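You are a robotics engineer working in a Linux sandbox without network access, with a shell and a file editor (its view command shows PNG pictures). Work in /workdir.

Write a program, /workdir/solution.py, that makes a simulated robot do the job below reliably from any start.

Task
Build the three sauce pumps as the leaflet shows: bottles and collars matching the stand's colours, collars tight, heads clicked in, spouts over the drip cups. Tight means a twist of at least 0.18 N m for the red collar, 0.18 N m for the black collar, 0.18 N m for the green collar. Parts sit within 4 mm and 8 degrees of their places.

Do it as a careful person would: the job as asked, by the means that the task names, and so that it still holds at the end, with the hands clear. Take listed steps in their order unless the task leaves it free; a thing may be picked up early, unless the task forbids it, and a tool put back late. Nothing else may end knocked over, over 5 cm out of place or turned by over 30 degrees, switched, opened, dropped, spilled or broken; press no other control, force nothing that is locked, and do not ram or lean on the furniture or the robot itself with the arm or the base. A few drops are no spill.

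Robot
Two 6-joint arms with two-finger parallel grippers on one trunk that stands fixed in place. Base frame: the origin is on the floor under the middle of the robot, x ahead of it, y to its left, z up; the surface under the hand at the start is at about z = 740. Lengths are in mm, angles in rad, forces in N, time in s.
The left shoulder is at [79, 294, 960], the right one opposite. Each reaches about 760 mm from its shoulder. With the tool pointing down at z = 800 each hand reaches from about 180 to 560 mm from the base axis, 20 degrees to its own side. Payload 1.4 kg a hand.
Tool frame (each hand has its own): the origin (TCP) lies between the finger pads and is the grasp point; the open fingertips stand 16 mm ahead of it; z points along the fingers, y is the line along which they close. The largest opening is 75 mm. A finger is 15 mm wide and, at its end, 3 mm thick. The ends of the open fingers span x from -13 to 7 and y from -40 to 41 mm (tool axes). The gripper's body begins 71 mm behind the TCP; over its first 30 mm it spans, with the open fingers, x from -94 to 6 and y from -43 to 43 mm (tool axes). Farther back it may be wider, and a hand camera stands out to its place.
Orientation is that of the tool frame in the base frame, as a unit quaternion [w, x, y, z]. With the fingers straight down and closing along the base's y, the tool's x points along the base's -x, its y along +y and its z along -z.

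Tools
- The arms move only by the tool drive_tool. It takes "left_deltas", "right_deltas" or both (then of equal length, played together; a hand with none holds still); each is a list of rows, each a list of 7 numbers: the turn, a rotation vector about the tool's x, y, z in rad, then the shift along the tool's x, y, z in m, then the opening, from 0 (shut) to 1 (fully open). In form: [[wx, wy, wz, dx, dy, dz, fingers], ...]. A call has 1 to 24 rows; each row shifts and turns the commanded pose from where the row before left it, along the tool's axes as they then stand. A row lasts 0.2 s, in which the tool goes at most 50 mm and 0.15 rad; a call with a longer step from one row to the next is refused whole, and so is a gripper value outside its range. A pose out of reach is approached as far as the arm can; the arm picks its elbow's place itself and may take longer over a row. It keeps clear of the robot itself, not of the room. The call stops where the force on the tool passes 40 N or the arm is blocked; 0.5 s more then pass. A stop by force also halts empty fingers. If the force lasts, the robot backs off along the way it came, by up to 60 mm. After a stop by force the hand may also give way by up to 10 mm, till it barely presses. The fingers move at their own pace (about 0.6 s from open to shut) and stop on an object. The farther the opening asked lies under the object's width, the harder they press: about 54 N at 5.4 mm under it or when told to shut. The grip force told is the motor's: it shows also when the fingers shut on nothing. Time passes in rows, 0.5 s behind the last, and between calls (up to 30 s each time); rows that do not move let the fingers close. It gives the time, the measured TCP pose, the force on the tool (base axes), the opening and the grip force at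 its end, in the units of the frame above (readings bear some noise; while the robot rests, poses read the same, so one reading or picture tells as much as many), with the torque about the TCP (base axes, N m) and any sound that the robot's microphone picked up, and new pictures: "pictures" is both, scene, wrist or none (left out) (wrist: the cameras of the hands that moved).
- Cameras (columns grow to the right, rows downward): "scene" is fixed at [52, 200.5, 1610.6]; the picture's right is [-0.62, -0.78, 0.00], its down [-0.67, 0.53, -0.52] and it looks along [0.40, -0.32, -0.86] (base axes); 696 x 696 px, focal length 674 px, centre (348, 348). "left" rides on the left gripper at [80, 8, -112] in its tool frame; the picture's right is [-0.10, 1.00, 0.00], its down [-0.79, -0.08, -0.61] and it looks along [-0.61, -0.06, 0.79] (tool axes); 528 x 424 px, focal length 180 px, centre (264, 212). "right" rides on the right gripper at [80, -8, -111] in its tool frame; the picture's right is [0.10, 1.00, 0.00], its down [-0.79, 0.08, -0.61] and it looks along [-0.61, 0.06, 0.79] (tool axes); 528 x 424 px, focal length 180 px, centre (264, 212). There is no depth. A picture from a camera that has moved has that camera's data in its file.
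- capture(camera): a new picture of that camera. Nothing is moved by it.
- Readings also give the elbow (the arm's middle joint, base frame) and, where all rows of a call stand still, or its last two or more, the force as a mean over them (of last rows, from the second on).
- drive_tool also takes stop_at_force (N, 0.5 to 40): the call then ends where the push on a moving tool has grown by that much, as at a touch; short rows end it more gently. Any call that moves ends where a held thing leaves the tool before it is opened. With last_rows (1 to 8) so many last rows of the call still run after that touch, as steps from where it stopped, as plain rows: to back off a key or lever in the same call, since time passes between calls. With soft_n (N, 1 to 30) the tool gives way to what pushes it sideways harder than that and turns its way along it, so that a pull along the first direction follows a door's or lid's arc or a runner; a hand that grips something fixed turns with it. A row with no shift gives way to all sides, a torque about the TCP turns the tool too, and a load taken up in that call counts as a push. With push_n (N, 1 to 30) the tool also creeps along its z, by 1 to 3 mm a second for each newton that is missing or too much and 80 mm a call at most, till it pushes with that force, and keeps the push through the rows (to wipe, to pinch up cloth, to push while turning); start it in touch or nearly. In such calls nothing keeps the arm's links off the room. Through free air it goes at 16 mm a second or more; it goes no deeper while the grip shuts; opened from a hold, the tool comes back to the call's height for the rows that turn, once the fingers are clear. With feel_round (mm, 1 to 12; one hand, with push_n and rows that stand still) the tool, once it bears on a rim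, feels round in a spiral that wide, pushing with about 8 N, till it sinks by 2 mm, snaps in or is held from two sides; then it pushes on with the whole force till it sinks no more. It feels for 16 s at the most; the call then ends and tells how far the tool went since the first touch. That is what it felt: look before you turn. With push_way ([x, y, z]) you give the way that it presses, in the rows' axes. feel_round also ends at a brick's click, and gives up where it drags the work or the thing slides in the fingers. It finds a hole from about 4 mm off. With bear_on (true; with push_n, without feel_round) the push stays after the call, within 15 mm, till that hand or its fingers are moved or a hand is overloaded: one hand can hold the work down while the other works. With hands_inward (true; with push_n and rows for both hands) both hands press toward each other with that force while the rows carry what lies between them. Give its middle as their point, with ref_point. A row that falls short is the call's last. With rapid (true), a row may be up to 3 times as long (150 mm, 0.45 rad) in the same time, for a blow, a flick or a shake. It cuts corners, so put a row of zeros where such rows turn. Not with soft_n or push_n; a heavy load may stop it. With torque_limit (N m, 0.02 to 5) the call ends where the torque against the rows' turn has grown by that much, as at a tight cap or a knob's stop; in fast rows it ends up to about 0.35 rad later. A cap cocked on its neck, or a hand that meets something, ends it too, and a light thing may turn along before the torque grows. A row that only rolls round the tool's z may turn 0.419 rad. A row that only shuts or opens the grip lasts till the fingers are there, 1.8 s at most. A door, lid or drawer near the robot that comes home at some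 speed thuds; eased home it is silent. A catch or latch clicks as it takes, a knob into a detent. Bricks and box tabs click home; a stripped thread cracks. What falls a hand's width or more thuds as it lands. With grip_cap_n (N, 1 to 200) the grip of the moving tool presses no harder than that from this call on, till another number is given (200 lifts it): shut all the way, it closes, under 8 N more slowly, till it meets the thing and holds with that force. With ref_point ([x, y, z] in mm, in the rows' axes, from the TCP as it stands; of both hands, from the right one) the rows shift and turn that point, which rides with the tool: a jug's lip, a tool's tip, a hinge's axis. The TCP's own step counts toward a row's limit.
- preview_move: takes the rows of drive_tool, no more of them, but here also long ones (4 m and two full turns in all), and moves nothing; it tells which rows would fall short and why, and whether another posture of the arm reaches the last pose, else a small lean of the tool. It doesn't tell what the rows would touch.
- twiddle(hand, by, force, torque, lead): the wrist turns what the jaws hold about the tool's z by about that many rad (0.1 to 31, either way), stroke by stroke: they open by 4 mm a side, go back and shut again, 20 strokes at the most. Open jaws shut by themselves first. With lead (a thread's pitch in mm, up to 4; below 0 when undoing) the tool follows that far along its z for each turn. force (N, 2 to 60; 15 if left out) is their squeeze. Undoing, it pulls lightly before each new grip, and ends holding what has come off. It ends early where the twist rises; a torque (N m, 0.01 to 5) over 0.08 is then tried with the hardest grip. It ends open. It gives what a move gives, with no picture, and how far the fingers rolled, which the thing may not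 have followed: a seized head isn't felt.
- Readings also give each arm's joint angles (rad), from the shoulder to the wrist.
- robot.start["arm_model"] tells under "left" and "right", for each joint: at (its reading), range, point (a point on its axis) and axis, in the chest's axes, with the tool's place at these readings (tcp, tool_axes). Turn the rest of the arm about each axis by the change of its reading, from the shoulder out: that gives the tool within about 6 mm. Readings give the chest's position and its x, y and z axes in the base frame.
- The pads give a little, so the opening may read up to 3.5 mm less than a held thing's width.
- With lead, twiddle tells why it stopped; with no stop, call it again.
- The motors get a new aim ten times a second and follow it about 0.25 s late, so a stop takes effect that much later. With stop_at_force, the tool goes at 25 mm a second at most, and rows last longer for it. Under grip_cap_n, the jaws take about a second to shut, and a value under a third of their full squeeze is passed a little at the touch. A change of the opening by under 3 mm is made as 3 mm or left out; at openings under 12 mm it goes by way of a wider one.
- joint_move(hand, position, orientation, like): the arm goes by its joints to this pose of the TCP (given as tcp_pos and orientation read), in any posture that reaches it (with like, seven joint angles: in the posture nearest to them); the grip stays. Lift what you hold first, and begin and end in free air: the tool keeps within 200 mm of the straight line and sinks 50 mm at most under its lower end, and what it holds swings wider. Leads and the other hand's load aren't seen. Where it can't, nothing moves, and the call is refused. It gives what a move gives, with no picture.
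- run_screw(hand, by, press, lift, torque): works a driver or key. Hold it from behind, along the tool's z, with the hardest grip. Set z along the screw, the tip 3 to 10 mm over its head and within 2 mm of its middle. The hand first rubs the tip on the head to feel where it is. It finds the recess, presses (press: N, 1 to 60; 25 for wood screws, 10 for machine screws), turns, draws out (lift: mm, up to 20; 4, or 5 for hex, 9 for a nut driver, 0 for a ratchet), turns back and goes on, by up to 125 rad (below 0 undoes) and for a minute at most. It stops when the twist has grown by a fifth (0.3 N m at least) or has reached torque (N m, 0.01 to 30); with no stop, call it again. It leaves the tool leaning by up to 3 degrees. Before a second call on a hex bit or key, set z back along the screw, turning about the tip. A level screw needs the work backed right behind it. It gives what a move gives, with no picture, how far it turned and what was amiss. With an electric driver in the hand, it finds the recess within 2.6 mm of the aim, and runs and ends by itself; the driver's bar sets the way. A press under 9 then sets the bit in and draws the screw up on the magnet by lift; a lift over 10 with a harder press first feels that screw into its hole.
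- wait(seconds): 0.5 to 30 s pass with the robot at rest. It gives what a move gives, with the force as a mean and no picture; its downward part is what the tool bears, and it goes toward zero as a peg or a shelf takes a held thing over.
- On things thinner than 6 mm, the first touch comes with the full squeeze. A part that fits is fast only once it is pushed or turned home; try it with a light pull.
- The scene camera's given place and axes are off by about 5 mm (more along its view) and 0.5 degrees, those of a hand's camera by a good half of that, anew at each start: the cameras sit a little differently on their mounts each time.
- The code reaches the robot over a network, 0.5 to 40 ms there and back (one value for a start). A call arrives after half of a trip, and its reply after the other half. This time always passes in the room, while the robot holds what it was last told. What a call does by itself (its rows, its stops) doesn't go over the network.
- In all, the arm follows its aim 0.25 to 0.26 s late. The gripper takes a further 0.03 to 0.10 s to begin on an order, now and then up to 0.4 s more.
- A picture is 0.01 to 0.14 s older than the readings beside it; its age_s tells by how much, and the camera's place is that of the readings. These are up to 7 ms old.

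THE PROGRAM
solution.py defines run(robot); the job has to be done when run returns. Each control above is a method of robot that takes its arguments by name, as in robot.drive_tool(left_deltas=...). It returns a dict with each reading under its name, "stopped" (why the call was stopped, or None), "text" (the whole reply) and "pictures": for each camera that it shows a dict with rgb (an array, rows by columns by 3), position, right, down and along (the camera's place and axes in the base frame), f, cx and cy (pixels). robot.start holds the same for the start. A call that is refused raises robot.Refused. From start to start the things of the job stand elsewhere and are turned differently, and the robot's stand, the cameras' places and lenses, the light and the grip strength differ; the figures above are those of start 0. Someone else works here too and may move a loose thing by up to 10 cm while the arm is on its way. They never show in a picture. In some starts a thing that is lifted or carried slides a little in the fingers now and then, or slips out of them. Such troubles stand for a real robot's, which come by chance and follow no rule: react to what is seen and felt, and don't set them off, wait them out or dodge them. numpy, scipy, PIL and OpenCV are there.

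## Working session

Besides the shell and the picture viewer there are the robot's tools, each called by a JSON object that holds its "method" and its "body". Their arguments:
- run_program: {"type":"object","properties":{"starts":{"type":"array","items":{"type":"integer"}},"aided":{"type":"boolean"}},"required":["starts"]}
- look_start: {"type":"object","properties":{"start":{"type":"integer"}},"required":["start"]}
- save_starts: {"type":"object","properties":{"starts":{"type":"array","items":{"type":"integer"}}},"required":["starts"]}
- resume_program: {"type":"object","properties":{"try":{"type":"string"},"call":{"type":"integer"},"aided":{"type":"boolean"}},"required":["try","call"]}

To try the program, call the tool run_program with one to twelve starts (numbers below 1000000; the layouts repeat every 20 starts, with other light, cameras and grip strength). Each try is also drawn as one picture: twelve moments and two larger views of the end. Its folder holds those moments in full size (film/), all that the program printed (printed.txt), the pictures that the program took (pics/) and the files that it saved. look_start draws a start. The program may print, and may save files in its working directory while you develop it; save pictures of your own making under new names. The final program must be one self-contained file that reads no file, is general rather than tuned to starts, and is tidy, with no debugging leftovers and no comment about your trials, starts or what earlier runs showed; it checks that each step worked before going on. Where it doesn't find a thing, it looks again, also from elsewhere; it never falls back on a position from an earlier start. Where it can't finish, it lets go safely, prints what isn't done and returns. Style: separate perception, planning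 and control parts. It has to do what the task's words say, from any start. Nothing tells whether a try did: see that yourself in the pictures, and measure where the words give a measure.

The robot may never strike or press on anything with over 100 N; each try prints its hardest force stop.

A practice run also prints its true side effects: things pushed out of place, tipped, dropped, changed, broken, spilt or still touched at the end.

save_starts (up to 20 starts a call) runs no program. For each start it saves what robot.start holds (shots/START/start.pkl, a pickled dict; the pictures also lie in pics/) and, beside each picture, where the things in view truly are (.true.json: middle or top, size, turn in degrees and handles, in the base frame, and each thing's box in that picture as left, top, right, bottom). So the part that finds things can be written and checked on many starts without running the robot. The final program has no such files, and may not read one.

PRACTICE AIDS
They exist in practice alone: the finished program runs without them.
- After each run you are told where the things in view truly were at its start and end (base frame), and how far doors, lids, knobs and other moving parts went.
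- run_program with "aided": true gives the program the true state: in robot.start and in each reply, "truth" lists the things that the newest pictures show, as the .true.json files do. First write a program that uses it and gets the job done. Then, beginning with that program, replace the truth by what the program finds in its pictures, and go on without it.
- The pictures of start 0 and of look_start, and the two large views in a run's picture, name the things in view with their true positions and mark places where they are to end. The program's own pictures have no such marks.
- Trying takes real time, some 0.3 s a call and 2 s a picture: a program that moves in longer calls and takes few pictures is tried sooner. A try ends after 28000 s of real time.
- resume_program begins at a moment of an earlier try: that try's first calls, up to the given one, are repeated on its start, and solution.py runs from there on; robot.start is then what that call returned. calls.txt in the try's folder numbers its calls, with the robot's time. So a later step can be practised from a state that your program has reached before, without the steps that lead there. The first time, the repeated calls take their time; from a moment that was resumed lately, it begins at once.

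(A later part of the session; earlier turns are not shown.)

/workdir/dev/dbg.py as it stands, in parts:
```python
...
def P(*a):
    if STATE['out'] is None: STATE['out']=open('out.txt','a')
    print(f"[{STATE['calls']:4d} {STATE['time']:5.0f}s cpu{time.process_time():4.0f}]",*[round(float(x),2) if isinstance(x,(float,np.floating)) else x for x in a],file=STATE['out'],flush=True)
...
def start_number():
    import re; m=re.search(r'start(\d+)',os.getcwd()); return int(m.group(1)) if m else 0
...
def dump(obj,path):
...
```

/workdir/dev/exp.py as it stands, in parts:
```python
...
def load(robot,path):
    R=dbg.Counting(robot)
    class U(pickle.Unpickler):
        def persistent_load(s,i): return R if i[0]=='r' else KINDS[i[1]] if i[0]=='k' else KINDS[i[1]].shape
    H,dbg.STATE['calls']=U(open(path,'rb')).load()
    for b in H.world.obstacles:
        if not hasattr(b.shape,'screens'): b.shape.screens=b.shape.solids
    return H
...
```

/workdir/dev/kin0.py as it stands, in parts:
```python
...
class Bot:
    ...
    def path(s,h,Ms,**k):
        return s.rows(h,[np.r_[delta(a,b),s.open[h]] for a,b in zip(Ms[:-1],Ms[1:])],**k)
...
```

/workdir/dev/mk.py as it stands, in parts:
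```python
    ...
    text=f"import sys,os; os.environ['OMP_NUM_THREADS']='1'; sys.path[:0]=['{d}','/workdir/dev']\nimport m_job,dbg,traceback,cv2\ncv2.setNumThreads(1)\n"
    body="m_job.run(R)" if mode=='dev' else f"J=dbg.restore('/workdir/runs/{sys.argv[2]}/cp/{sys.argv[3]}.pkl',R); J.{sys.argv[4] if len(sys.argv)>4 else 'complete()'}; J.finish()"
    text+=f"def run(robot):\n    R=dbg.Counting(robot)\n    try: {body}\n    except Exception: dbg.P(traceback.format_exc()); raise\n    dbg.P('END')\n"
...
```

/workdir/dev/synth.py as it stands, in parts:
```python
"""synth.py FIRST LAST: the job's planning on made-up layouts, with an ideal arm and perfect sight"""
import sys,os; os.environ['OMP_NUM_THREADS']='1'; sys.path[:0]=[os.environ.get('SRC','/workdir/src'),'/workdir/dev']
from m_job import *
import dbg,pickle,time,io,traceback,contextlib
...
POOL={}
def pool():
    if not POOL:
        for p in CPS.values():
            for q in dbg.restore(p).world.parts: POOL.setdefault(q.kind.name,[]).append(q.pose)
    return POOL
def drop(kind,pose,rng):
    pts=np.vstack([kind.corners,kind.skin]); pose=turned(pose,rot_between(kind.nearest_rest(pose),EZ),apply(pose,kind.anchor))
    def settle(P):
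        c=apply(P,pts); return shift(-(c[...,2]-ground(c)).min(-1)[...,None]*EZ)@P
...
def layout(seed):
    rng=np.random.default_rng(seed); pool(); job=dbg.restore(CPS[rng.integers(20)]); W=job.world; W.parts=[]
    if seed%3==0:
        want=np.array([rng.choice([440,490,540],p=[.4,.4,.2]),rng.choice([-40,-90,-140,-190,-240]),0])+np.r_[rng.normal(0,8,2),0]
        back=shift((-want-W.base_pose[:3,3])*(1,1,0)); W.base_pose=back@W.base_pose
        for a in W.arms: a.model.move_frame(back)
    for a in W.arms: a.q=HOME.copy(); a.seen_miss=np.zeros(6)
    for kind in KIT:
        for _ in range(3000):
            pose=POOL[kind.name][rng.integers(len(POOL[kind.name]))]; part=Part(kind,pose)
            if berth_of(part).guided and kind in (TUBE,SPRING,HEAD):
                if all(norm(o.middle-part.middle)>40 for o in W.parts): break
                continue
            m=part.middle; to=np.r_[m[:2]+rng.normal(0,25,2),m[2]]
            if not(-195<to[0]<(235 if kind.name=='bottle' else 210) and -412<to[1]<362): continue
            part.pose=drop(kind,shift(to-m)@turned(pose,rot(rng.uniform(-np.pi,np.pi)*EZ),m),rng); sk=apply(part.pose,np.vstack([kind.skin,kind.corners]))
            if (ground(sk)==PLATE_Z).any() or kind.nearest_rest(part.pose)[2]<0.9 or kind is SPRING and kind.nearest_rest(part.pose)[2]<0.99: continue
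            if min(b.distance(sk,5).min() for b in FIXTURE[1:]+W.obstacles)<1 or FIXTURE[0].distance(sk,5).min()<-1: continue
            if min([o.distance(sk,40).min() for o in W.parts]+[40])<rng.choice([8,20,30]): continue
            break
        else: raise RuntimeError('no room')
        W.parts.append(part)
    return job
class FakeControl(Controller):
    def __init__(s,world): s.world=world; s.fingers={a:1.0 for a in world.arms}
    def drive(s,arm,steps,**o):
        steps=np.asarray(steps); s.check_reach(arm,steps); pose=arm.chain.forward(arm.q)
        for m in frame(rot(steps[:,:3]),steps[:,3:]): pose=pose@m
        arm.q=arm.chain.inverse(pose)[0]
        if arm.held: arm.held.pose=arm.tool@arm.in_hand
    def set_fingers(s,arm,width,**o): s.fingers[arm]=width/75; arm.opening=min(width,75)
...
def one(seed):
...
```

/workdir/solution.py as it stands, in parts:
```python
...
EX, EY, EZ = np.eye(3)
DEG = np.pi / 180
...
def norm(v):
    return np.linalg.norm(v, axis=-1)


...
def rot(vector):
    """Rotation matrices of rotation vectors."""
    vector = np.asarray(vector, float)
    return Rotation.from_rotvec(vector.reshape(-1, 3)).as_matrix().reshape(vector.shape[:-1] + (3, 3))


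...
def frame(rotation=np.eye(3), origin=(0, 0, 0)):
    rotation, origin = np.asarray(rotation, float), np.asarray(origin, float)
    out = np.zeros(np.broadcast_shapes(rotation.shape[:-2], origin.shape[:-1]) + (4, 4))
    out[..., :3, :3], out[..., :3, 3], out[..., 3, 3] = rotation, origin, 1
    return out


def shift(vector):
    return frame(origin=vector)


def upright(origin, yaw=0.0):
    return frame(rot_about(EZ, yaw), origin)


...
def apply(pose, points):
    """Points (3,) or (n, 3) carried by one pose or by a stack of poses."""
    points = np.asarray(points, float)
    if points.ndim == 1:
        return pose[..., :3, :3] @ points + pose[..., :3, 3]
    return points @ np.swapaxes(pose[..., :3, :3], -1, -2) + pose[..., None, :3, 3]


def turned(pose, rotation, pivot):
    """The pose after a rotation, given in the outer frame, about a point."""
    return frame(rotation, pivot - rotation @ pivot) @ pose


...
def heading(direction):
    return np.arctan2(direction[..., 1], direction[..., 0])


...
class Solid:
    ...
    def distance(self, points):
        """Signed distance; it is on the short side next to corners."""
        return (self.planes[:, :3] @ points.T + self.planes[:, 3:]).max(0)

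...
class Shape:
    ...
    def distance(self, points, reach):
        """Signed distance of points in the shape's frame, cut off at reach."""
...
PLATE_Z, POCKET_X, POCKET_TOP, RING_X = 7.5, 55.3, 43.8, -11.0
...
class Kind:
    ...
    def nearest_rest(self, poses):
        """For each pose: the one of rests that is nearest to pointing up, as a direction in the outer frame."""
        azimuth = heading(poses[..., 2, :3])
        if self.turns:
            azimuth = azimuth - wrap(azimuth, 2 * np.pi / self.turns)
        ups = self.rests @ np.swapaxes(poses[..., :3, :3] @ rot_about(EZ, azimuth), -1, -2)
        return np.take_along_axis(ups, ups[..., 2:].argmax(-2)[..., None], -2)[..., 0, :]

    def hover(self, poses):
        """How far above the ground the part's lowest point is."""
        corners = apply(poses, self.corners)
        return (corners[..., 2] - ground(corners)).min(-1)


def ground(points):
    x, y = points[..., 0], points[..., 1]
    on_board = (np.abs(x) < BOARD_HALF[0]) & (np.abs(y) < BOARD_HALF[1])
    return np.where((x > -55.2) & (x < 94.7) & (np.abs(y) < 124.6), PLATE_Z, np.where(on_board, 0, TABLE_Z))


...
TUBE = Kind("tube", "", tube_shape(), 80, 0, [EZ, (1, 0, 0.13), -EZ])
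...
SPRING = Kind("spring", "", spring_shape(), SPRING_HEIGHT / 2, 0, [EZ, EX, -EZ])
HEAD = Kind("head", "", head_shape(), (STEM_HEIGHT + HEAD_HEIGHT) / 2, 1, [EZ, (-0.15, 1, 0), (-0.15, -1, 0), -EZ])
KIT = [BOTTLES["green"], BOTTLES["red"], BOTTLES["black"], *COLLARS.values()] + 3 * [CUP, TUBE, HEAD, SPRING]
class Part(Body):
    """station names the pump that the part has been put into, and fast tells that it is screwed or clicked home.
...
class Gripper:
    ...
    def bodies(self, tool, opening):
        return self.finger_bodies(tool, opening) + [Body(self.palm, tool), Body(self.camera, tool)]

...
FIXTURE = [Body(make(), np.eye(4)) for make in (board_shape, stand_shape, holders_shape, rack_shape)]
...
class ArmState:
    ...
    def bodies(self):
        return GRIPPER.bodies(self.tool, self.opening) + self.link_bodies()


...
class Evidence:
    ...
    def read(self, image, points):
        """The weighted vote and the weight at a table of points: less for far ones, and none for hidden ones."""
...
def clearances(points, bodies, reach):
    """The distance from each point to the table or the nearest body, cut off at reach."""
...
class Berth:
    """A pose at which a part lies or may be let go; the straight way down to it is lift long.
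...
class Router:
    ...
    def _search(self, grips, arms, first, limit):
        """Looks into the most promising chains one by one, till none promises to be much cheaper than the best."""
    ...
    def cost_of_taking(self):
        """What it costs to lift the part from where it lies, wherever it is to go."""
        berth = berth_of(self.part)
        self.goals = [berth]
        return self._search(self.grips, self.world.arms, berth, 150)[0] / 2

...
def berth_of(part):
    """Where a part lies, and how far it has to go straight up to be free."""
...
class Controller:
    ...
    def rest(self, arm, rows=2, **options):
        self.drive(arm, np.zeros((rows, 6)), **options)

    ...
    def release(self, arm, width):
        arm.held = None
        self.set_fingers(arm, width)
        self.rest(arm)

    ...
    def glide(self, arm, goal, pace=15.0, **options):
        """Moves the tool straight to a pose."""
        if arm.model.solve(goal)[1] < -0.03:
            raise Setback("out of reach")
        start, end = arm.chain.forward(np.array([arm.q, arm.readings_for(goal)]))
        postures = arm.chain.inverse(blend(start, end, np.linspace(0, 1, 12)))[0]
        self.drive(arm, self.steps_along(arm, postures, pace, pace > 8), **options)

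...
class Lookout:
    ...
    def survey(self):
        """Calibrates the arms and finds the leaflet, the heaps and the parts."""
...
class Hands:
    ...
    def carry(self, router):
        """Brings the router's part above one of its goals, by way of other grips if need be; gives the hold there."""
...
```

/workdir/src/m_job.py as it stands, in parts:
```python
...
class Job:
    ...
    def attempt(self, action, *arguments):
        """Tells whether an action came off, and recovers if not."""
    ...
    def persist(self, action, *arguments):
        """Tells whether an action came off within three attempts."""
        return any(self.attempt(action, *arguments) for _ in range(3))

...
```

```bash
cd /workdir && kill -- -$(cat /tmp/bash_jobs.1000/fb8734fab6c9/pid) 2>/dev/null; python - <<'E'
p='dev/synth.py'; t=open(p).read()
a=t.index("    for kind in KIT:\n        for _ in range(3000):"); b=t.index("class FakeControl")
t=t[:a]+'''    for kind in KIT: W.parts.append(draw(W,kind,rng,W.parts))
    return job
def draw(W,kind,rng,others,holders=True):
    for _ in range(3000):
        pose=POOL[kind.name][rng.integers(len(POOL[kind.name]))]; part=Part(kind,pose)
        if berth_of(part).guided and kind in (TUBE,SPRING,HEAD):
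            if holders and all(norm(o.middle-part.middle)>40 for o in others): return part
            continue
        m=part.middle; to=np.r_[m[:2]+rng.normal(0,25,2),m[2]]; lying=abs(pose[2,2])<.5
        if not(-195<to[0]<(235 if kind.name=='bottle' and lying else 210) and -412<to[1]<362): continue
        if np.hypot(max(abs(to[0]-125)-15,0),max(abs(to[1]+255)-80,0))<15: continue
        part.pose=drop(kind,shift(to-m)@turned(pose,rot(rng.uniform(-np.pi,np.pi)*EZ),m),rng); sk=apply(part.pose,np.vstack([kind.skin,kind.corners]))
        if (ground(sk)==PLATE_Z).any() or kind.nearest_rest(part.pose)[2]<0.9 or kind is SPRING and kind.nearest_rest(part.pose)[2]<0.99: continue
        if min(b.distance(sk,5).min() for b in FIXTURE[1:]+W.obstacles)<1 or FIXTURE[0].distance(sk,5).min()<-1: continue
        if not(kind is TUBE or lying and kind is not HEAD) and W.obstacles[0].distance(sk,30).min()<14: continue
        if min([o.distance(sk,40).min() for o in others]+[40])<rng.choice([8,20,30]): continue
        return part
    raise RuntimeError('no room')
'''+t[b:]
t=t.replace("import sys,os; os.environ['OMP_NUM_THREADS']='1'; sys.path[:0]=[os.environ.get('SRC','/workdir/src'),'/workdir/dev']","import sys,os; os.environ['OMP_NUM_THREADS']='1'\nif 'm_job' not in sys.modules: sys.path[:0]=[os.environ.get('SRC','/workdir/src'),'/workdir/dev']")
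t=t.replace("    if not POOL:\n","    if not POOL:\n        if os.path.exists('/workdir/cache/pool.pkl'): POOL.update(pickle.load(open('/workdir/cache/pool.pkl','rb'))); return POOL\n").replace(".append(q.pose)\n",".append(q.pose)\n        pickle.dump(POOL,open('/workdir/cache/pool.pkl','wb'))\n")
open(p,'w').write(t)
p='dev/mk.py'; t=open(p).read()
t=t.replace('''body="m_job.run(R)" if mode=='dev' else''','''body="m_job.run(R)" if mode=='dev' else "import scramble; scramble.run(R)" if mode=='scramble' else''')
open(p,'w').write(t)
E
cat > dev/scramble.py <<'E'
"""practice only: the robot first rearranges the parts, then a fresh job begins"""
from m_job import *
import m_job,dbg,synth
def rearrange(job,rng,count=13):
    W,H,C=job.world,job.hands,job.control; synth.pool()
    parts=[p for p in W.parts if job.hands.router(p).cost_of_taking()<4]
    parts=sorted(parts,key=lambda p:rng.random()*(1 if p.kind in (TUBE,SPRING,HEAD) else 2.2))[:count]
    def move(part):
        others=[o for o in W.parts if o is not part]
        for _ in range(4):
            t=synth.draw(W,part.kind,rng,others,False); pose=t.pose
            if part.kind is TUBE and rng.random()<.7:
                tip=pose[:3,3]*(1,1,0); tip[2]=ground(tip)+1; up=frame(rot(np.r_[rng.normal(0,3*DEG,2),0]),tip)
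                if clearances(apply(up,TUBE.skin)[apply(up,TUBE.skin)[:,2]>12],W.bodies([part]),9).min()>6: pose=up
            if part.kind.stands and abs(pose[2,2])>.5: pose=upright(pose[:3,3],heading(pose[:3,0])); pose=shift(-part.kind.hover(pose)*EZ)@pose
            rises=(2,) if part.kind.stands or part.kind is SPRING and rng.random()<.7 else (2,20,50,90)
            goals=[Berth(shift(r*EZ)@pose,cost=r/12) for r in rises]
            router=H.router(part,goals)
            if router._search(router.grips,W.arms,berth_of(part),150)[0]<12: break
        else: return
        hold=H.carry(router); arm=hold.arm; dbg.P('SCRAMBLE',part.kind,'to',apply(hold.part_pose,part.shape.centre),'up',pose[2,2])
        C.settle(arm,shift(hold.part_way)@hold.tool,2,1); C.glide(arm,hold.tool); C.release(arm,hold.opening); C.glide(arm,shift(hold.hand_way)@arm.tool)
        part.pose=t.pose
    for part in parts:
        job.attempt(job.empty_hands)
        if part in W.parts: job.attempt(move,part)
    job.attempt(job.empty_hands)
    for a in W.arms: job.persist(C.park,a); C.set_fingers(a,75)
    C.rest(W.arms[0],4)
def fresh(R):
    start=dict(R.last); start['pictures']={c:R.capture(camera=c)['pictures'][c] for c in ('scene','left','right')}; R.start=start
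    dbg.P('FRESH JOB'); Job(R).run()
def run(R):
    job=Job(R); job.lookout.survey(); rearrange(job,np.random.default_rng(dbg.start_number())); fresh(R)
E
cd dev && python -c "
import synth; print({k:len(v) for k,v in synth.pool().items()}); print(synth.one(3)); import scramble" && cd .. && python dev/mk.py scramble && cat solution.py
```

```text
{'bottle': 60, 'drip cup': 60, 'collar': 60, 'tube': 60, 'head': 60, 'spring': 60}
3 ok   board[443. -45.] takes 20 tows 0 drops 0 short 0 cpu 35  
import sys,os; os.environ['OMP_NUM_THREADS']='1'; sys.path[:0]=['/workdir/snap/28073058','/workdir/dev']
import m_job,dbg,traceback,cv2
cv2.setNumThreads(1)
def run(robot):
    R=dbg.Counting(robot)
    try: import scramble; scramble.run(R)
    except Exception: dbg.P(traceback.format_exc()); raise
    dbg.P('END')
```

{"method": "run_program", "body": {"starts": [240,241,242,243,244,245,246,247,248,249,250,251], "aided": true}}

```text
start 240: the program ran to its end; ended at 1889 s after 1459 calls; force stops 0; side effects: none; picture: runs/053_start240/film.png
truly, at the start (base frame, mm): red bottle middle [504.0, 114.0, 802.0], turned 72.0 degrees; pump tube middle [582.0, -368.0, 765.0], turned 12.0 degrees; spring middle [673.0, -444.0, 758.0], turned 175.0 degrees; drip cup middle [319.0, -198.0, 756.0], turned 167.0 degrees; black bottle middle [608.0, 36.0, 802.0], turned 72.0 degrees; pump tube middle [410.0, -357.0, 762.0], turned -51.0 degrees; spring middle [672.0, -324.0, 747.0], turned -90.0 degrees; drip cup middle [469.0, 10.0, 760.0], turned 177.0 degrees; green bottle middle [610.0, 115.0, 802.0], turned -90.0 degrees; pump tube middle [615.0, -500.0, 816.0], turned -90.0 degrees; spring middle [471.0, -542.0, 768.0], turned -133.0 degrees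; drip cup middle [365.0, 26.0, 760.0], turned -90.0 degrees; red collar middle [359.0, 131.0, 758.0], turned -92.0 degrees; pump head middle [377.0, -428.0, 760.0], turned -178.0 degrees; black collar middle [301.0, -17.0, 748.0], turned 26.0 degrees; pump head middle [382.0, -271.0, 760.0], turned 85.0 degrees
truly, at the end (base frame, mm): red bottle middle [547.0, -110.0, 810.0], turned 90.0 degrees; pump tube middle [546.0, -271.0, 828.0], turned -88.0 degrees; spring middle [547.0, -272.0, 882.0], turned 162.0 degrees; drip cup middle [480.0, -111.0, 768.0], turned -19.0 degrees; black bottle middle [547.0, -191.0, 810.0], turned 0.0 degrees; pump tube middle [547.0, -110.0, 828.0], turned 25.0 degrees; spring middle [547.0, -191.0, 882.0], turned -165.0 degrees; drip cup middle [479.0, -270.0, 768.0], turned -93.0 degrees; green bottle middle [546.0, -272.0, 810.0], turned -90.0 degrees; pump tube middle [546.0, -190.0, 828.0], turned 120.0 degrees; spring middle [548.0, -110.0, 882.0], turned -14.0 degrees; drip cup middle [480.0, -191.0, 768.0], turned -120.0 degrees; red collar middle [547.0, -110.0, 858.0], turned -145.0 degrees; pump head middle [517.0, -271.0, 897.0], turned -91.0 degrees; black collar middle [547.0, -191.0, 858.0], turned 69.0 degrees; pump head middle [517.0, -190.0, 897.0], turned -91.0 degrees
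All three pumps are built.

start 241: the program ran to its end; ended at 1918 s after 1564 calls; force stops 0; side effects: none; picture: runs/053_start241/film.png
truly, at the start (base frame, mm): red bottle middle [535.0, 75.0, 802.0], turned 86.0 degrees; pump tube middle [370.0, -384.0, 762.0], turned -108.0 degrees; spring middle [342.0, -336.0, 768.0], turned 150.0 degrees; drip cup middle [324.0, 85.0, 758.0], turned 168.0 degrees; black bottle middle [600.0, -8.0, 802.0], turned -99.0 degrees; pump tube middle [573.0, -496.0, 762.0], turned -45.0 degrees; spring middle [343.0, -435.0, 768.0], turned 4.0 degrees; drip cup middle [491.0, -67.0, 760.0], turned -12.0 degrees; green bottle middle [624.0, 89.0, 802.0], turned 156.0 degrees; pump tube middle [642.0, -593.0, 762.0], turned -14.0 degrees; spring middle [521.0, -594.0, 768.0], turned -123.0 degrees; drip cup middle [321.0, -39.0, 757.0], turned -165.0 degrees; red collar middle [339.0, -211.0, 758.0], turned 50.0 degrees; pump head middle [421.0, -440.0, 773.0], turned -90.0 degrees; black collar middle [471.0, 8.0, 758.0], turned 105.0 degrees; pump head middle [421.0, -495.0, 773.0], turned -90.0 degrees
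truly, at the end (base frame, mm): red bottle middle [548.0, -162.0, 810.0], turned -1.0 degrees; pump tube middle [548.0, -162.0, 828.0], turned -50.0 degrees; spring middle [549.0, -162.0, 882.0], turned 166.0 degrees; drip cup middle [478.0, -320.0, 768.0], turned 83.0 degrees; black bottle middle [547.0, -241.0, 810.0], turned -91.0 degrees; pump tube middle [546.0, -241.0, 828.0], turned 117.0 degrees; spring middle [546.0, -241.0, 882.0], turned -135.0 degrees; drip cup middle [481.0, -160.0, 768.0], turned -4.0 degrees; green bottle middle [545.0, -321.0, 810.0], turned 89.0 degrees; pump tube middle [545.0, -321.0, 828.0], turned -4.0 degrees; spring middle [545.0, -321.0, 882.0], turned -75.0 degrees; drip cup middle [480.0, -240.0, 768.0], turned 139.0 degrees; red collar middle [548.0, -162.0, 858.0], turned -63.0 degrees; pump head middle [517.0, -240.0, 897.0], turned -91.0 degrees; black collar middle [547.0, -241.0, 858.0], turned 164.0 degrees; pump head middle [515.0, -320.0, 897.0], turned -91.0 degrees
All three pumps are built.

start 242: the program ran to its end; ended at 2728 s after 1606 calls; force stops 0; side effects: pu tube1 on the floor; picture: runs/053_start242/film.png
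truly, at the start (base frame, mm): red bottle middle [466.0, 60.0, 802.0], turned 14.0 degrees; pump tube middle [524.0, -357.0, 761.0], turned 112.0 degrees; spring middle [481.0, -297.0, 768.0], turned -173.0 degrees; drip cup middle [275.0, -116.0, 758.0], turned -102.0 degrees; black bottle middle [579.0, -11.0, 802.0], turned 94.0 degrees; pump tube middle [312.0, -391.0, 762.0], turned 28.0 degrees; spring middle [565.0, -246.0, 768.0], turned -33.0 degrees; drip cup middle [295.0, -22.0, 760.0], turned -147.0 degrees; green bottle middle [547.0, 108.0, 802.0], turned 175.0 degrees; pump tube middle [565.0, -450.0, 816.0], turned -90.0 degrees; spring middle [368.0, -535.0, 758.0], turned 135.0 degrees; drip cup middle [263.0, 63.0, 755.0], turned 157.0 degrees; red collar middle [380.0, 40.0, 758.0], turned -90.0 degrees; pump head middle [400.0, -330.0, 760.0], turned -96.0 degrees; black collar middle [317.0, 164.0, 758.0], turned 12.0 degrees; pump head middle [316.0, -237.0, 760.0], turned 91.0 degrees
truly, at the end (base frame, mm): red bottle middle [496.0, -59.0, 810.0], turned 0.0 degrees; pump tube middle [496.0, -60.0, 828.0], turned 91.0 degrees; spring middle [496.0, -139.0, 882.0], turned -88.0 degrees; drip cup middle [429.0, -140.0, 768.0], turned 163.0 degrees; black bottle middle [496.0, -139.0, 810.0], turned 90.0 degrees; spring middle [496.0, -61.0, 882.0], turned 56.0 degrees; drip cup middle [429.0, -60.0, 768.0], turned 27.0 degrees; green bottle middle [495.0, -219.0, 810.0], turned 90.0 degrees; pump tube middle [495.0, -139.0, 828.0], turned -86.0 degrees; spring middle [639.0, -211.0, 758.0], turned -135.0 degrees; drip cup middle [429.0, -220.0, 768.0], turned -47.0 degrees; red collar middle [496.0, -59.0, 858.0], turned 175.0 degrees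; pump head middle [466.0, -139.0, 897.0], turned -90.0 degrees; black collar middle [496.0, -139.0, 858.0], turned 93.0 degrees; pump head middle [467.0, -59.0, 897.0], turned -92.0 degrees; green collar middle [426.0, 173.0, 758.0], turned -74.0 degrees
Not done: the tube of the green pump.
Not done: the collar of the green pump.
Not done: the spring of the green pump.
Not done: the head of the green pump.

start 243: the program ran to its end; ended at 2191 s after 1498 calls; force stops 1, the hardest at 44 N; side effects: pu head0 on the floor; picture: runs/053_start243/film.png
truly, at the start (base frame, mm): red bottle middle [625.0, 155.0, 802.0], turned 170.0 degrees; pump tube middle [447.0, -322.0, 762.0], turned -45.0 degrees; spring middle [460.0, -86.0, 768.0], turned 123.0 degrees; drip cup middle [358.0, -3.0, 750.0], turned 156.0 degrees; black bottle middle [742.0, 306.0, 792.0], turned 162.0 degrees; pump tube middle [726.0, -140.0, 751.0], turned -167.0 degrees; spring middle [718.0, -286.0, 758.0], turned 101.0 degrees; drip cup middle [397.0, 79.0, 760.0], turned -151.0 degrees; green bottle middle [476.0, 309.0, 802.0], turned -175.0 degrees; pump tube middle [700.0, -349.0, 758.0], turned -147.0 degrees; spring middle [415.0, -408.0, 758.0], turned -30.0 degrees; drip cup middle [539.0, 123.0, 760.0], turned -171.0 degrees; red collar middle [366.0, 175.0, 754.0], turned 61.0 degrees; pump head middle [397.0, -145.0, 757.0], turned -124.0 degrees; black collar middle [581.0, 237.0, 758.0], turned 144.0 degrees; pump head middle [467.0, -241.0, 760.0], turned -121.0 degrees
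truly, at the end (base frame, mm): red bottle middle [597.0, 39.0, 810.0], turned 179.0 degrees; pump tube middle [786.0, -318.0, 752.0], turned 64.0 degrees; spring middle [597.0, -39.0, 882.0], turned 9.0 degrees; drip cup middle [528.0, -119.0, 768.0], turned 26.0 degrees; black bottle middle [596.0, -40.0, 810.0], turned 90.0 degrees; pump tube middle [597.0, 40.0, 828.0], turned -53.0 degrees; spring middle [718.0, -286.0, 758.0], turned 101.0 degrees; drip cup middle [530.0, 41.0, 768.0], turned -128.0 degrees; green bottle middle [593.0, -121.0, 810.0], turned -91.0 degrees; pump tube middle [596.0, -39.0, 828.0], turned 81.0 degrees; drip cup middle [529.0, -38.0, 768.0], turned -177.0 degrees; red collar middle [597.0, 39.0, 858.0], turned -23.0 degrees; pump head middle [249.0, -224.0, 10.0], turned -55.0 degrees; black collar middle [596.0, -40.0, 858.0], turned 88.0 degrees; pump head middle [567.0, -38.0, 897.0], turned -92.0 degrees; green collar middle [473.0, 115.0, 758.0], turned 157.0 degrees
Not done: the tube of the green pump.
Not done: the collar of the green pump.
Not done: the spring of the green pump.
Not done: the head of the green pump.

start 244: the program ran to its end; ended at 2262 s after 1659 calls; force stops 0; side effects: none; picture: runs/053_start244/film.png
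truly, at the start (base frame, mm): red bottle middle [478.0, 79.0, 802.0], turned -90.0 degrees; pump tube middle [642.0, -292.0, 752.0], turned -157.0 degrees; spring middle [498.0, -299.0, 768.0], turned 34.0 degrees; drip cup middle [259.0, -123.0, 750.0], turned 154.0 degrees; black bottle middle [562.0, 43.0, 802.0], turned -28.0 degrees; pump tube middle [521.0, -380.0, 762.0], turned 41.0 degrees; spring middle [363.0, -294.0, 768.0], turned -147.0 degrees; drip cup middle [273.0, 40.0, 757.0], turned -103.0 degrees; green bottle middle [673.0, 142.0, 767.0], turned 5.0 degrees; pump tube middle [443.0, -442.0, 762.0], turned 175.0 degrees; spring middle [350.0, -471.0, 768.0], turned 52.0 degrees; drip cup middle [500.0, 193.0, 760.0], turned -150.0 degrees; red collar middle [349.0, 16.0, 758.0], turned -89.0 degrees; pump head middle [302.0, -247.0, 760.0], turned 110.0 degrees; black collar middle [412.0, 191.0, 758.0], turned 174.0 degrees; pump head middle [333.0, -368.0, 760.0], turned -111.0 degrees
truly, at the end (base frame, mm): red bottle middle [497.0, -62.0, 810.0], turned -1.0 degrees; pump tube middle [497.0, -62.0, 828.0], turned -5.0 degrees; spring middle [497.0, -222.0, 882.0], turned 86.0 degrees; drip cup middle [430.0, -142.0, 768.0], turned -78.0 degrees; black bottle middle [497.0, -142.0, 810.0], turned -89.0 degrees; pump tube middle [496.0, -222.0, 828.0], turned 40.0 degrees; drip cup middle [430.0, -222.0, 768.0], turned -44.0 degrees; green bottle middle [496.0, -222.0, 810.0], turned 179.0 degrees; pump tube middle [498.0, -142.0, 828.0], turned 82.0 degrees; spring middle [498.0, -142.0, 882.0], turned 10.0 degrees; drip cup middle [430.0, -62.0, 768.0], turned -32.0 degrees; red collar middle [497.0, -62.0, 858.0], turned -64.0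 degrees; pump head middle [468.0, -62.0, 897.0], turned -89.0 degrees; pump head middle [467.0, -222.0, 897.0], turned -90.0 degrees; green collar middle [496.0, -222.0, 858.0], turned 63.0 degrees; pump head middle [468.0, -140.0, 897.0], turned -94.0 degrees
All three pumps are built.

start 245: the program ran to its end; ended at 1800 s after 1446 calls; force stops 0; side effects: none; picture: runs/053_start245/film.png
truly, at the start (base frame, mm): red bottle middle [443.0, 9.0, 802.0], turned -75.0 degrees; pump tube middle [574.0, -320.0, 762.0], turned 28.0 degrees; spring middle [363.0, -357.0, 768.0], turned -47.0 degrees; drip cup middle [255.0, -173.0, 750.0], turned -115.0 degrees; black bottle middle [576.0, -58.0, 802.0], turned 159.0 degrees; pump tube middle [475.0, -465.0, 761.0], turned -29.0 degrees; spring middle [578.0, -270.0, 768.0], turned 110.0 degrees; drip cup middle [308.0, 79.0, 760.0], turned 65.0 degrees; green bottle middle [569.0, 91.0, 802.0], turned 21.0 degrees; pump tube middle [478.0, -540.0, 762.0], turned 99.0 degrees; spring middle [427.0, -584.0, 768.0], turned 82.0 degrees; drip cup middle [303.0, 2.0, 760.0], turned -2.0 degrees; red collar middle [424.0, -64.0, 758.0], turned -17.0 degrees; pump head middle [366.0, -423.0, 760.0], turned 32.0 degrees; black collar middle [331.0, -152.0, 758.0], turned 35.0 degrees; pump head middle [297.0, -514.0, 755.0], turned -133.0 degrees
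truly, at the end (base frame, mm): red bottle middle [497.0, -160.0, 810.0], turned -90.0 degrees; pump tube middle [497.0, -159.0, 828.0], turned 84.0 degrees; drip cup middle [429.0, -320.0, 768.0], turned -73.0 degrees; black bottle middle [496.0, -240.0, 810.0], turned 90.0 degrees; pump tube middle [496.0, -241.0, 828.0], turned 133.0 degrees; spring middle [497.0, -159.0, 882.0], turned 164.0 degrees; drip cup middle [429.0, -240.0, 768.0], turned 45.0 degrees; green bottle middle [494.0, -319.0, 810.0], turned 90.0 degrees; pump tube middle [494.0, -319.0, 828.0], turned -71.0 degrees; drip cup middle [429.0, -160.0, 768.0], turned -3.0 degrees; red collar middle [497.0, -160.0, 858.0], turned -68.0 degrees; pump head middle [465.0, -319.0, 897.0], turned -91.0 degrees; black collar middle [496.0, -240.0, 858.0], turned 111.0 degrees; pump head middle [468.0, -159.0, 897.0], turned -91.0 degrees; green collar middle [494.0, -319.0, 858.0], turned 0.0 degrees; pump head middle [467.0, -240.0, 897.0], turned -92.0 degrees
All three pumps are built.

start 246: the program ran to its end; ended at 2215 s after 1759 calls; force stops 0; side effects: none; picture: runs/053_start246/film.png
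truly, at the start (base frame, mm): red bottle middle [523.0, 59.0, 802.0], turned 139.0 degrees; pump tube middle [529.0, -278.0, 761.0], turned 55.0 degrees; spring middle [441.0, -303.0, 768.0], turned 111.0 degrees; drip cup middle [634.0, -85.0, 760.0], turned -45.0 degrees; black bottle middle [610.0, 60.0, 802.0], turned -90.0 degrees; pump tube middle [556.0, -391.0, 762.0], turned 103.0 degrees; spring middle [681.0, -418.0, 758.0], turned 24.0 degrees; drip cup middle [354.0, 24.0, 760.0], turned 11.0 degrees; green bottle middle [723.0, 155.0, 767.0], turned 179.0 degrees; pump tube middle [596.0, -517.0, 755.0], turned 56.0 degrees; spring middle [417.0, -494.0, 768.0], turned -130.0 degrees; drip cup middle [339.0, -119.0, 760.0], turned -48.0 degrees; red collar middle [573.0, 205.0, 758.0], turned 97.0 degrees; pump head middle [638.0, -245.0, 760.0], turned -82.0 degrees; black collar middle [320.0, 139.0, 755.0], turned -116.0 degrees; pump head middle [338.0, -197.0, 754.0], turned 106.0 degrees
truly, at the end (base frame, mm): red bottle middle [548.0, -60.0, 810.0], turned 90.0 degrees; pump tube middle [547.0, -60.0, 828.0], turned -29.0 degrees; spring middle [547.0, -139.0, 882.0], turned 45.0 degrees; drip cup middle [481.0, -60.0, 768.0], turned -75.0 degrees; black bottle middle [547.0, -140.0, 810.0], turned 180.0 degrees; pump tube middle [546.0, -139.0, 828.0], turned 173.0 degrees; spring middle [547.0, -220.0, 882.0], turned 22.0 degrees; drip cup middle [479.0, -220.0, 768.0], turned -152.0 degrees; green bottle middle [546.0, -219.0, 810.0], turned -1.0 degrees; pump tube middle [546.0, -220.0, 828.0], turned 133.0 degrees; spring middle [548.0, -60.0, 882.0], turned -29.0 degrees; drip cup middle [480.0, -140.0, 768.0], turned -169.0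 degrees; red collar middle [548.0, -60.0, 858.0], turned 51.0 degrees; pump head middle [517.0, -139.0, 897.0], turned -91.0 degrees; black collar middle [547.0, -140.0, 858.0], turned -4.0 degrees; pump head middle [517.0, -219.0, 897.0], turned -92.0 degrees
All three pumps are built.

start 247: the program ran to its end; ended at 3466 s after 2073 calls; force stops 0; side effects: none; picture: runs/053_start247/film.png
truly, at the start (base frame, mm): red bottle middle [481.0, -21.0, 802.0], turned -9.0 degrees; pump tube middle [549.0, -350.0, 815.0], turned 98.0 degrees; spring middle [611.0, -392.0, 758.0], turned 75.0 degrees; drip cup middle [333.0, -77.0, 760.0], turned -93.0 degrees; black bottle middle [565.0, 35.0, 802.0], turned 127.0 degrees; pump tube middle [276.0, -357.0, 755.0], turned 103.0 degrees; spring middle [558.0, -302.0, 768.0], turned 61.0 degrees; drip cup middle [263.0, -66.0, 755.0], turned 66.0 degrees; green bottle middle [508.0, 146.0, 802.0], turned -78.0 degrees; pump tube middle [517.0, -467.0, 762.0], turned 32.0 degrees; spring middle [362.0, -589.0, 758.0], turned 109.0 degrees; drip cup middle [376.0, 57.0, 760.0], turned 114.0 degrees; red collar middle [293.0, 15.0, 758.0], turned 42.0 degrees; pump head middle [327.0, -278.0, 760.0], turned -179.0 degrees; black collar middle [293.0, -165.0, 758.0], turned -112.0 degrees; pump head middle [376.0, -386.0, 760.0], turned -29.0 degrees
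truly, at the end (base frame, mm): red bottle middle [496.0, -111.0, 810.0], turned 2.0 degrees; pump tube middle [496.0, -111.0, 828.0], turned 142.0 degrees; drip cup middle [430.0, -271.0, 768.0], turned 137.0 degrees; black bottle middle [496.0, -192.0, 810.0], turned 89.0 degrees; pump tube middle [496.0, -272.0, 828.0], turned -85.0 degrees; spring middle [496.0, -111.0, 882.0], turned 97.0 degrees; drip cup middle [430.0, -111.0, 768.0], turned -90.0 degrees; green bottle middle [496.0, -271.0, 810.0], turned -90.0 degrees; pump tube middle [599.0, -195.0, 755.0], turned 104.0 degrees; drip cup middle [430.0, -191.0, 768.0], turned 155.0 degrees; red collar middle [496.0, -111.0, 858.0], turned 97.0 degrees; pump head middle [467.0, -270.0, 897.0], turned -92.0 degrees; black collar middle [496.0, -192.0, 858.0], turned 131.0 degrees; pump head middle [450.0, -176.0, 790.0], turned 10.0 degrees; green collar middle [496.0, -271.0, 858.0], turned -22.0 degrees; pump head middle [466.0, -110.0, 897.0], turned -91.0 degrees
Not done: the head of the black pump.

start 248: the program ran to its end; ended at 2313 s after 1797 calls; force stops 0; side effects: none; picture: runs/053_start248/film.png
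truly, at the start (base frame, mm): red bottle middle [498.0, 57.0, 802.0], turned -103.0 degrees; pump tube middle [654.0, -408.0, 755.0], turned 27.0 degrees; spring middle [668.0, -314.0, 753.0], turned 139.0 degrees; drip cup middle [365.0, -180.0, 760.0], turned -90.0 degrees; black bottle middle [601.0, -18.0, 802.0], turned 72.0 degrees; pump tube middle [664.0, -247.0, 752.0], turned -25.0 degrees; spring middle [405.0, -364.0, 768.0], turned 25.0 degrees; drip cup middle [390.0, -91.0, 760.0], turned -19.0 degrees; green bottle middle [683.0, 76.0, 792.0], turned 1.0 degrees; pump tube middle [615.0, -550.0, 816.0], turned -90.0 degrees; spring middle [551.0, -649.0, 758.0], turned 138.0 degrees; drip cup middle [325.0, -10.0, 758.0], turned -87.0 degrees; red collar middle [349.0, 55.0, 758.0], turned -10.0 degrees; pump head middle [384.0, -413.0, 760.0], turned -23.0 degrees; black collar middle [464.0, -73.0, 758.0], turned 18.0 degrees; pump head middle [392.0, -274.0, 760.0], turned 84.0 degrees
truly, at the end (base frame, mm): red bottle middle [546.0, -159.0, 810.0], turned -90.0 degrees; pump tube middle [547.0, -240.0, 828.0], turned -59.0 degrees; drip cup middle [480.0, -240.0, 768.0], turned 33.0 degrees; black bottle middle [546.0, -239.0, 810.0], turned 0.0 degrees; pump tube middle [547.0, -160.0, 828.0], turned -104.0 degrees; drip cup middle [480.0, -159.0, 768.0], turned 12.0 degrees; green bottle middle [545.0, -320.0, 810.0], turned 180.0 degrees; pump tube middle [545.0, -321.0, 828.0], turned 73.0 degrees; drip cup middle [479.0, -319.0, 768.0], turned 103.0 degrees; red collar middle [546.0, -159.0, 858.0], turned -99.0 degrees; pump head middle [516.0, -320.0, 897.0], turned -92.0 degrees; black collar middle [546.0, -239.0, 858.0],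 turned 14.0 degrees; pump head middle [518.0, -238.0, 897.0], turned -93.0 degrees; green collar middle [545.0, -320.0, 858.0], turned 32.0 degrees; pump head middle [518.0, -159.0, 897.0], turned -91.0 degrees; red t-shirt middle [493.0, 252.0, 784.0], its own corners (two of the hem, then the upper outer ends) [[501.0, 158.0, 743.0], [474.0, 262.0, 742.0], [621.0, 171.0, 752.0], [433.0, 183.0, 741.0]], the middle of its top edge [525.0, 362.0, 745.0], 12% lying open
All three pumps are built.

start 249: the program ran to its end; ended at 1802 s after 1342 calls; force stops 0; side effects: none; picture: runs/053_start249/film.png
truly, at the start (base frame, mm): red bottle middle [309.0, 218.0, 802.0], turned -170.0 degrees; pump tube middle [607.0, -148.0, 755.0], turned 167.0 degrees; spring middle [494.0, -359.0, 768.0], turned -141.0 degrees; drip cup middle [581.0, -3.0, 760.0], turned -76.0 degrees; black bottle middle [468.0, 224.0, 802.0], turned -26.0 degrees; pump tube middle [513.0, -260.0, 765.0], turned 15.0 degrees; spring middle [289.0, -380.0, 768.0], turned 172.0 degrees; drip cup middle [519.0, 102.0, 760.0], turned -113.0 degrees; green bottle middle [554.0, 252.0, 802.0], turned 13.0 degrees; pump tube middle [601.0, -375.0, 755.0], turned 45.0 degrees; spring middle [493.0, -475.0, 758.0], turned -55.0 degrees; drip cup middle [323.0, -53.0, 760.0], turned -131.0 degrees; red collar middle [446.0, 120.0, 758.0], turned -152.0 degrees; pump head middle [341.0, -349.0, 760.0], turned 64.0 degrees; black collar middle [312.0, 137.0, 758.0], turned -36.0 degrees; pump head middle [312.0, -170.0, 759.0], turned -177.0 degrees
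truly, at the end (base frame, mm): red bottle middle [496.0, -10.0, 810.0], turned -90.0 degrees; pump tube middle [497.0, -10.0, 828.0], turned -93.0 degrees; spring middle [495.0, -170.0, 882.0], turned -58.0 degrees; drip cup middle [429.0, -10.0, 768.0], turned -132.0 degrees; black bottle middle [496.0, -89.0, 810.0], turned -180.0 degrees; pump tube middle [496.0, -89.0, 828.0], turned -2.0 degrees; spring middle [497.0, -89.0, 882.0], turned 47.0 degrees; drip cup middle [429.0, -170.0, 768.0], turned 115.0 degrees; green bottle middle [495.0, -169.0, 810.0], turned -90.0 degrees; pump tube middle [495.0, -170.0, 828.0], turned 150.0 degrees; spring middle [497.0, -9.0, 882.0], turned 90.0 degrees; drip cup middle [429.0, -90.0, 768.0], turned 74.0 degrees; red collar middle [496.0, -10.0, 858.0], turned -1.0 degrees; pump head middle [467.0, -10.0, 897.0], turned -90.0 degrees; black collar middle [496.0, -89.0, 858.0], turned -62.0 degrees; pump head middle [465.0, -169.0, 897.0], turned -91.0 degrees
All three pumps are built.

start 250: the program ran to its end; ended at 1892 s after 1371 calls; force stops 0; side effects: none; picture: runs/053_start250/film.png
truly, at the start (base frame, mm): red bottle middle [465.0, 10.0, 802.0], turned -90.0 degrees; pump tube middle [422.0, -411.0, 761.0], turned -151.0 degrees; spring middle [446.0, -509.0, 768.0], turned 54.0 degrees; drip cup middle [265.0, -204.0, 755.0], turned 175.0 degrees; black bottle middle [566.0, -15.0, 802.0], turned -85.0 degrees; pump tube middle [609.0, -315.0, 758.0], turned 20.0 degrees; spring middle [364.0, -375.0, 768.0], turned -82.0 degrees; drip cup middle [582.0, -212.0, 760.0], turned 161.0 degrees; green bottle middle [638.0, 79.0, 792.0], turned -31.0 degrees; pump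 tube middle [600.0, -579.0, 758.0], turned -164.0 degrees; spring middle [506.0, -618.0, 758.0], turned 105.0 degrees; drip cup middle [272.0, -52.0, 757.0], turned -138.0 degrees; red collar middle [493.0, -55.0, 758.0], turned 180.0 degrees; pump head middle [313.0, -312.0, 760.0], turned -112.0 degrees; black collar middle [349.0, 106.0, 758.0], turned -90.0 degrees; pump head middle [339.0, -449.0, 760.0], turned -65.0 degrees
truly, at the end (base frame, mm): red bottle middle [496.0, -159.0, 810.0], turned -179.0 degrees; pump tube middle [495.0, -160.0, 828.0], turned 163.0 degrees; drip cup middle [429.0, -160.0, 768.0], turned 95.0 degrees; black bottle middle [495.0, -241.0, 810.0], turned -90.0 degrees; pump tube middle [495.0, -240.0, 828.0], turned -11.0 degrees; spring middle [496.0, -160.0, 882.0], turned 135.0 degrees; drip cup middle [430.0, -320.0, 768.0], turned 87.0 degrees; green bottle middle [496.0, -321.0, 810.0], turned -90.0 degrees; pump tube middle [495.0, -320.0, 828.0], turned -113.0 degrees; drip cup middle [429.0, -240.0, 768.0], turned 40.0 degrees; red collar middle [496.0, -159.0, 858.0], turned 135.0 degrees; pump head middle [466.0, -159.0, 897.0], turned -91.0 degrees; black collar middle [495.0, -241.0, 858.0], turned 137.0 degrees; pump head middle [466.0, -240.0, 897.0], turned -91.0 degrees; green collar middle [496.0, -321.0, 858.0], turned 27.0 degrees; pump head middle [466.0, -320.0, 897.0], turned -90.0 degrees
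All three pumps are built.

start 251: the program ran to its end; ended at 2399 s after 1832 calls; force stops 0; side effects: none; picture: runs/053_start251/film.png
truly, at the start (base frame, mm): red bottle middle [460.0, 236.0, 802.0], turned -48.0 degrees; pump tube middle [578.0, -103.0, 761.0], turned 123.0 degrees; spring middle [468.0, -335.0, 768.0], turned -134.0 degrees; drip cup middle [283.0, 4.0, 760.0], turned 136.0 degrees; black bottle middle [559.0, 122.0, 802.0], turned 95.0 degrees; pump tube middle [512.0, -267.0, 762.0], turned 60.0 degrees; spring middle [591.0, -183.0, 768.0], turned -176.0 degrees; drip cup middle [288.0, 215.0, 760.0], turned -121.0 degrees; green bottle middle [641.0, 192.0, 792.0], turned -73.0 degrees; pump tube middle [599.0, -402.0, 755.0], turned 78.0 degrees; spring middle [322.0, -440.0, 768.0], turned 94.0 degrees; drip cup middle [345.0, 108.0, 760.0], turned 152.0 degrees; red collar middle [444.0, 151.0, 758.0], turned -147.0 degrees; pump head middle [292.0, -148.0, 758.0], turned 157.0 degrees; black collar middle [587.0, -38.0, 758.0], turned 116.0 degrees; pump head middle [315.0, -341.0, 759.0], turned -170.0 degrees
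truly, at the end (base frame, mm): red bottle middle [498.0, -11.0, 810.0], turned -91.0 degrees; pump tube middle [498.0, -11.0, 828.0], turned -28.0 degrees; spring middle [496.0, -171.0, 882.0], turned 28.0 degrees; drip cup middle [429.0, -170.0, 768.0], turned 154.0 degrees; black bottle middle [497.0, -91.0, 810.0], turned 89.0 degrees; drip cup middle [430.0, -90.0, 768.0], turned 134.0 degrees; green bottle middle [495.0, -171.0, 810.0], turned -91.0 degrees; pump tube middle [495.0, -171.0, 828.0], turned 39.0 degrees; drip cup middle [432.0, -10.0, 768.0], turned -54.0 degrees; red collar middle [498.0, -11.0, 858.0], turned 65.0 degrees; black collar middle [497.0, -91.0, 858.0], turned -17.0 degrees; green collar middle [495.0, -171.0, 858.0], turned 39.0 degrees; pump head middle [466.0, -171.0, 897.0], turned -91.0 degrees; red t-shirt middle [442.0, 402.0, 784.0], its own corners (two of the hem, then the upper outer ends) [[450.0, 308.0, 743.0], [423.0, 413.0, 742.0], [571.0, 322.0, 752.0], [383.0, 333.0, 741.0]], the middle of its top edge [475.0, 513.0, 745.0], 12% lying open
All three pumps are built.
```

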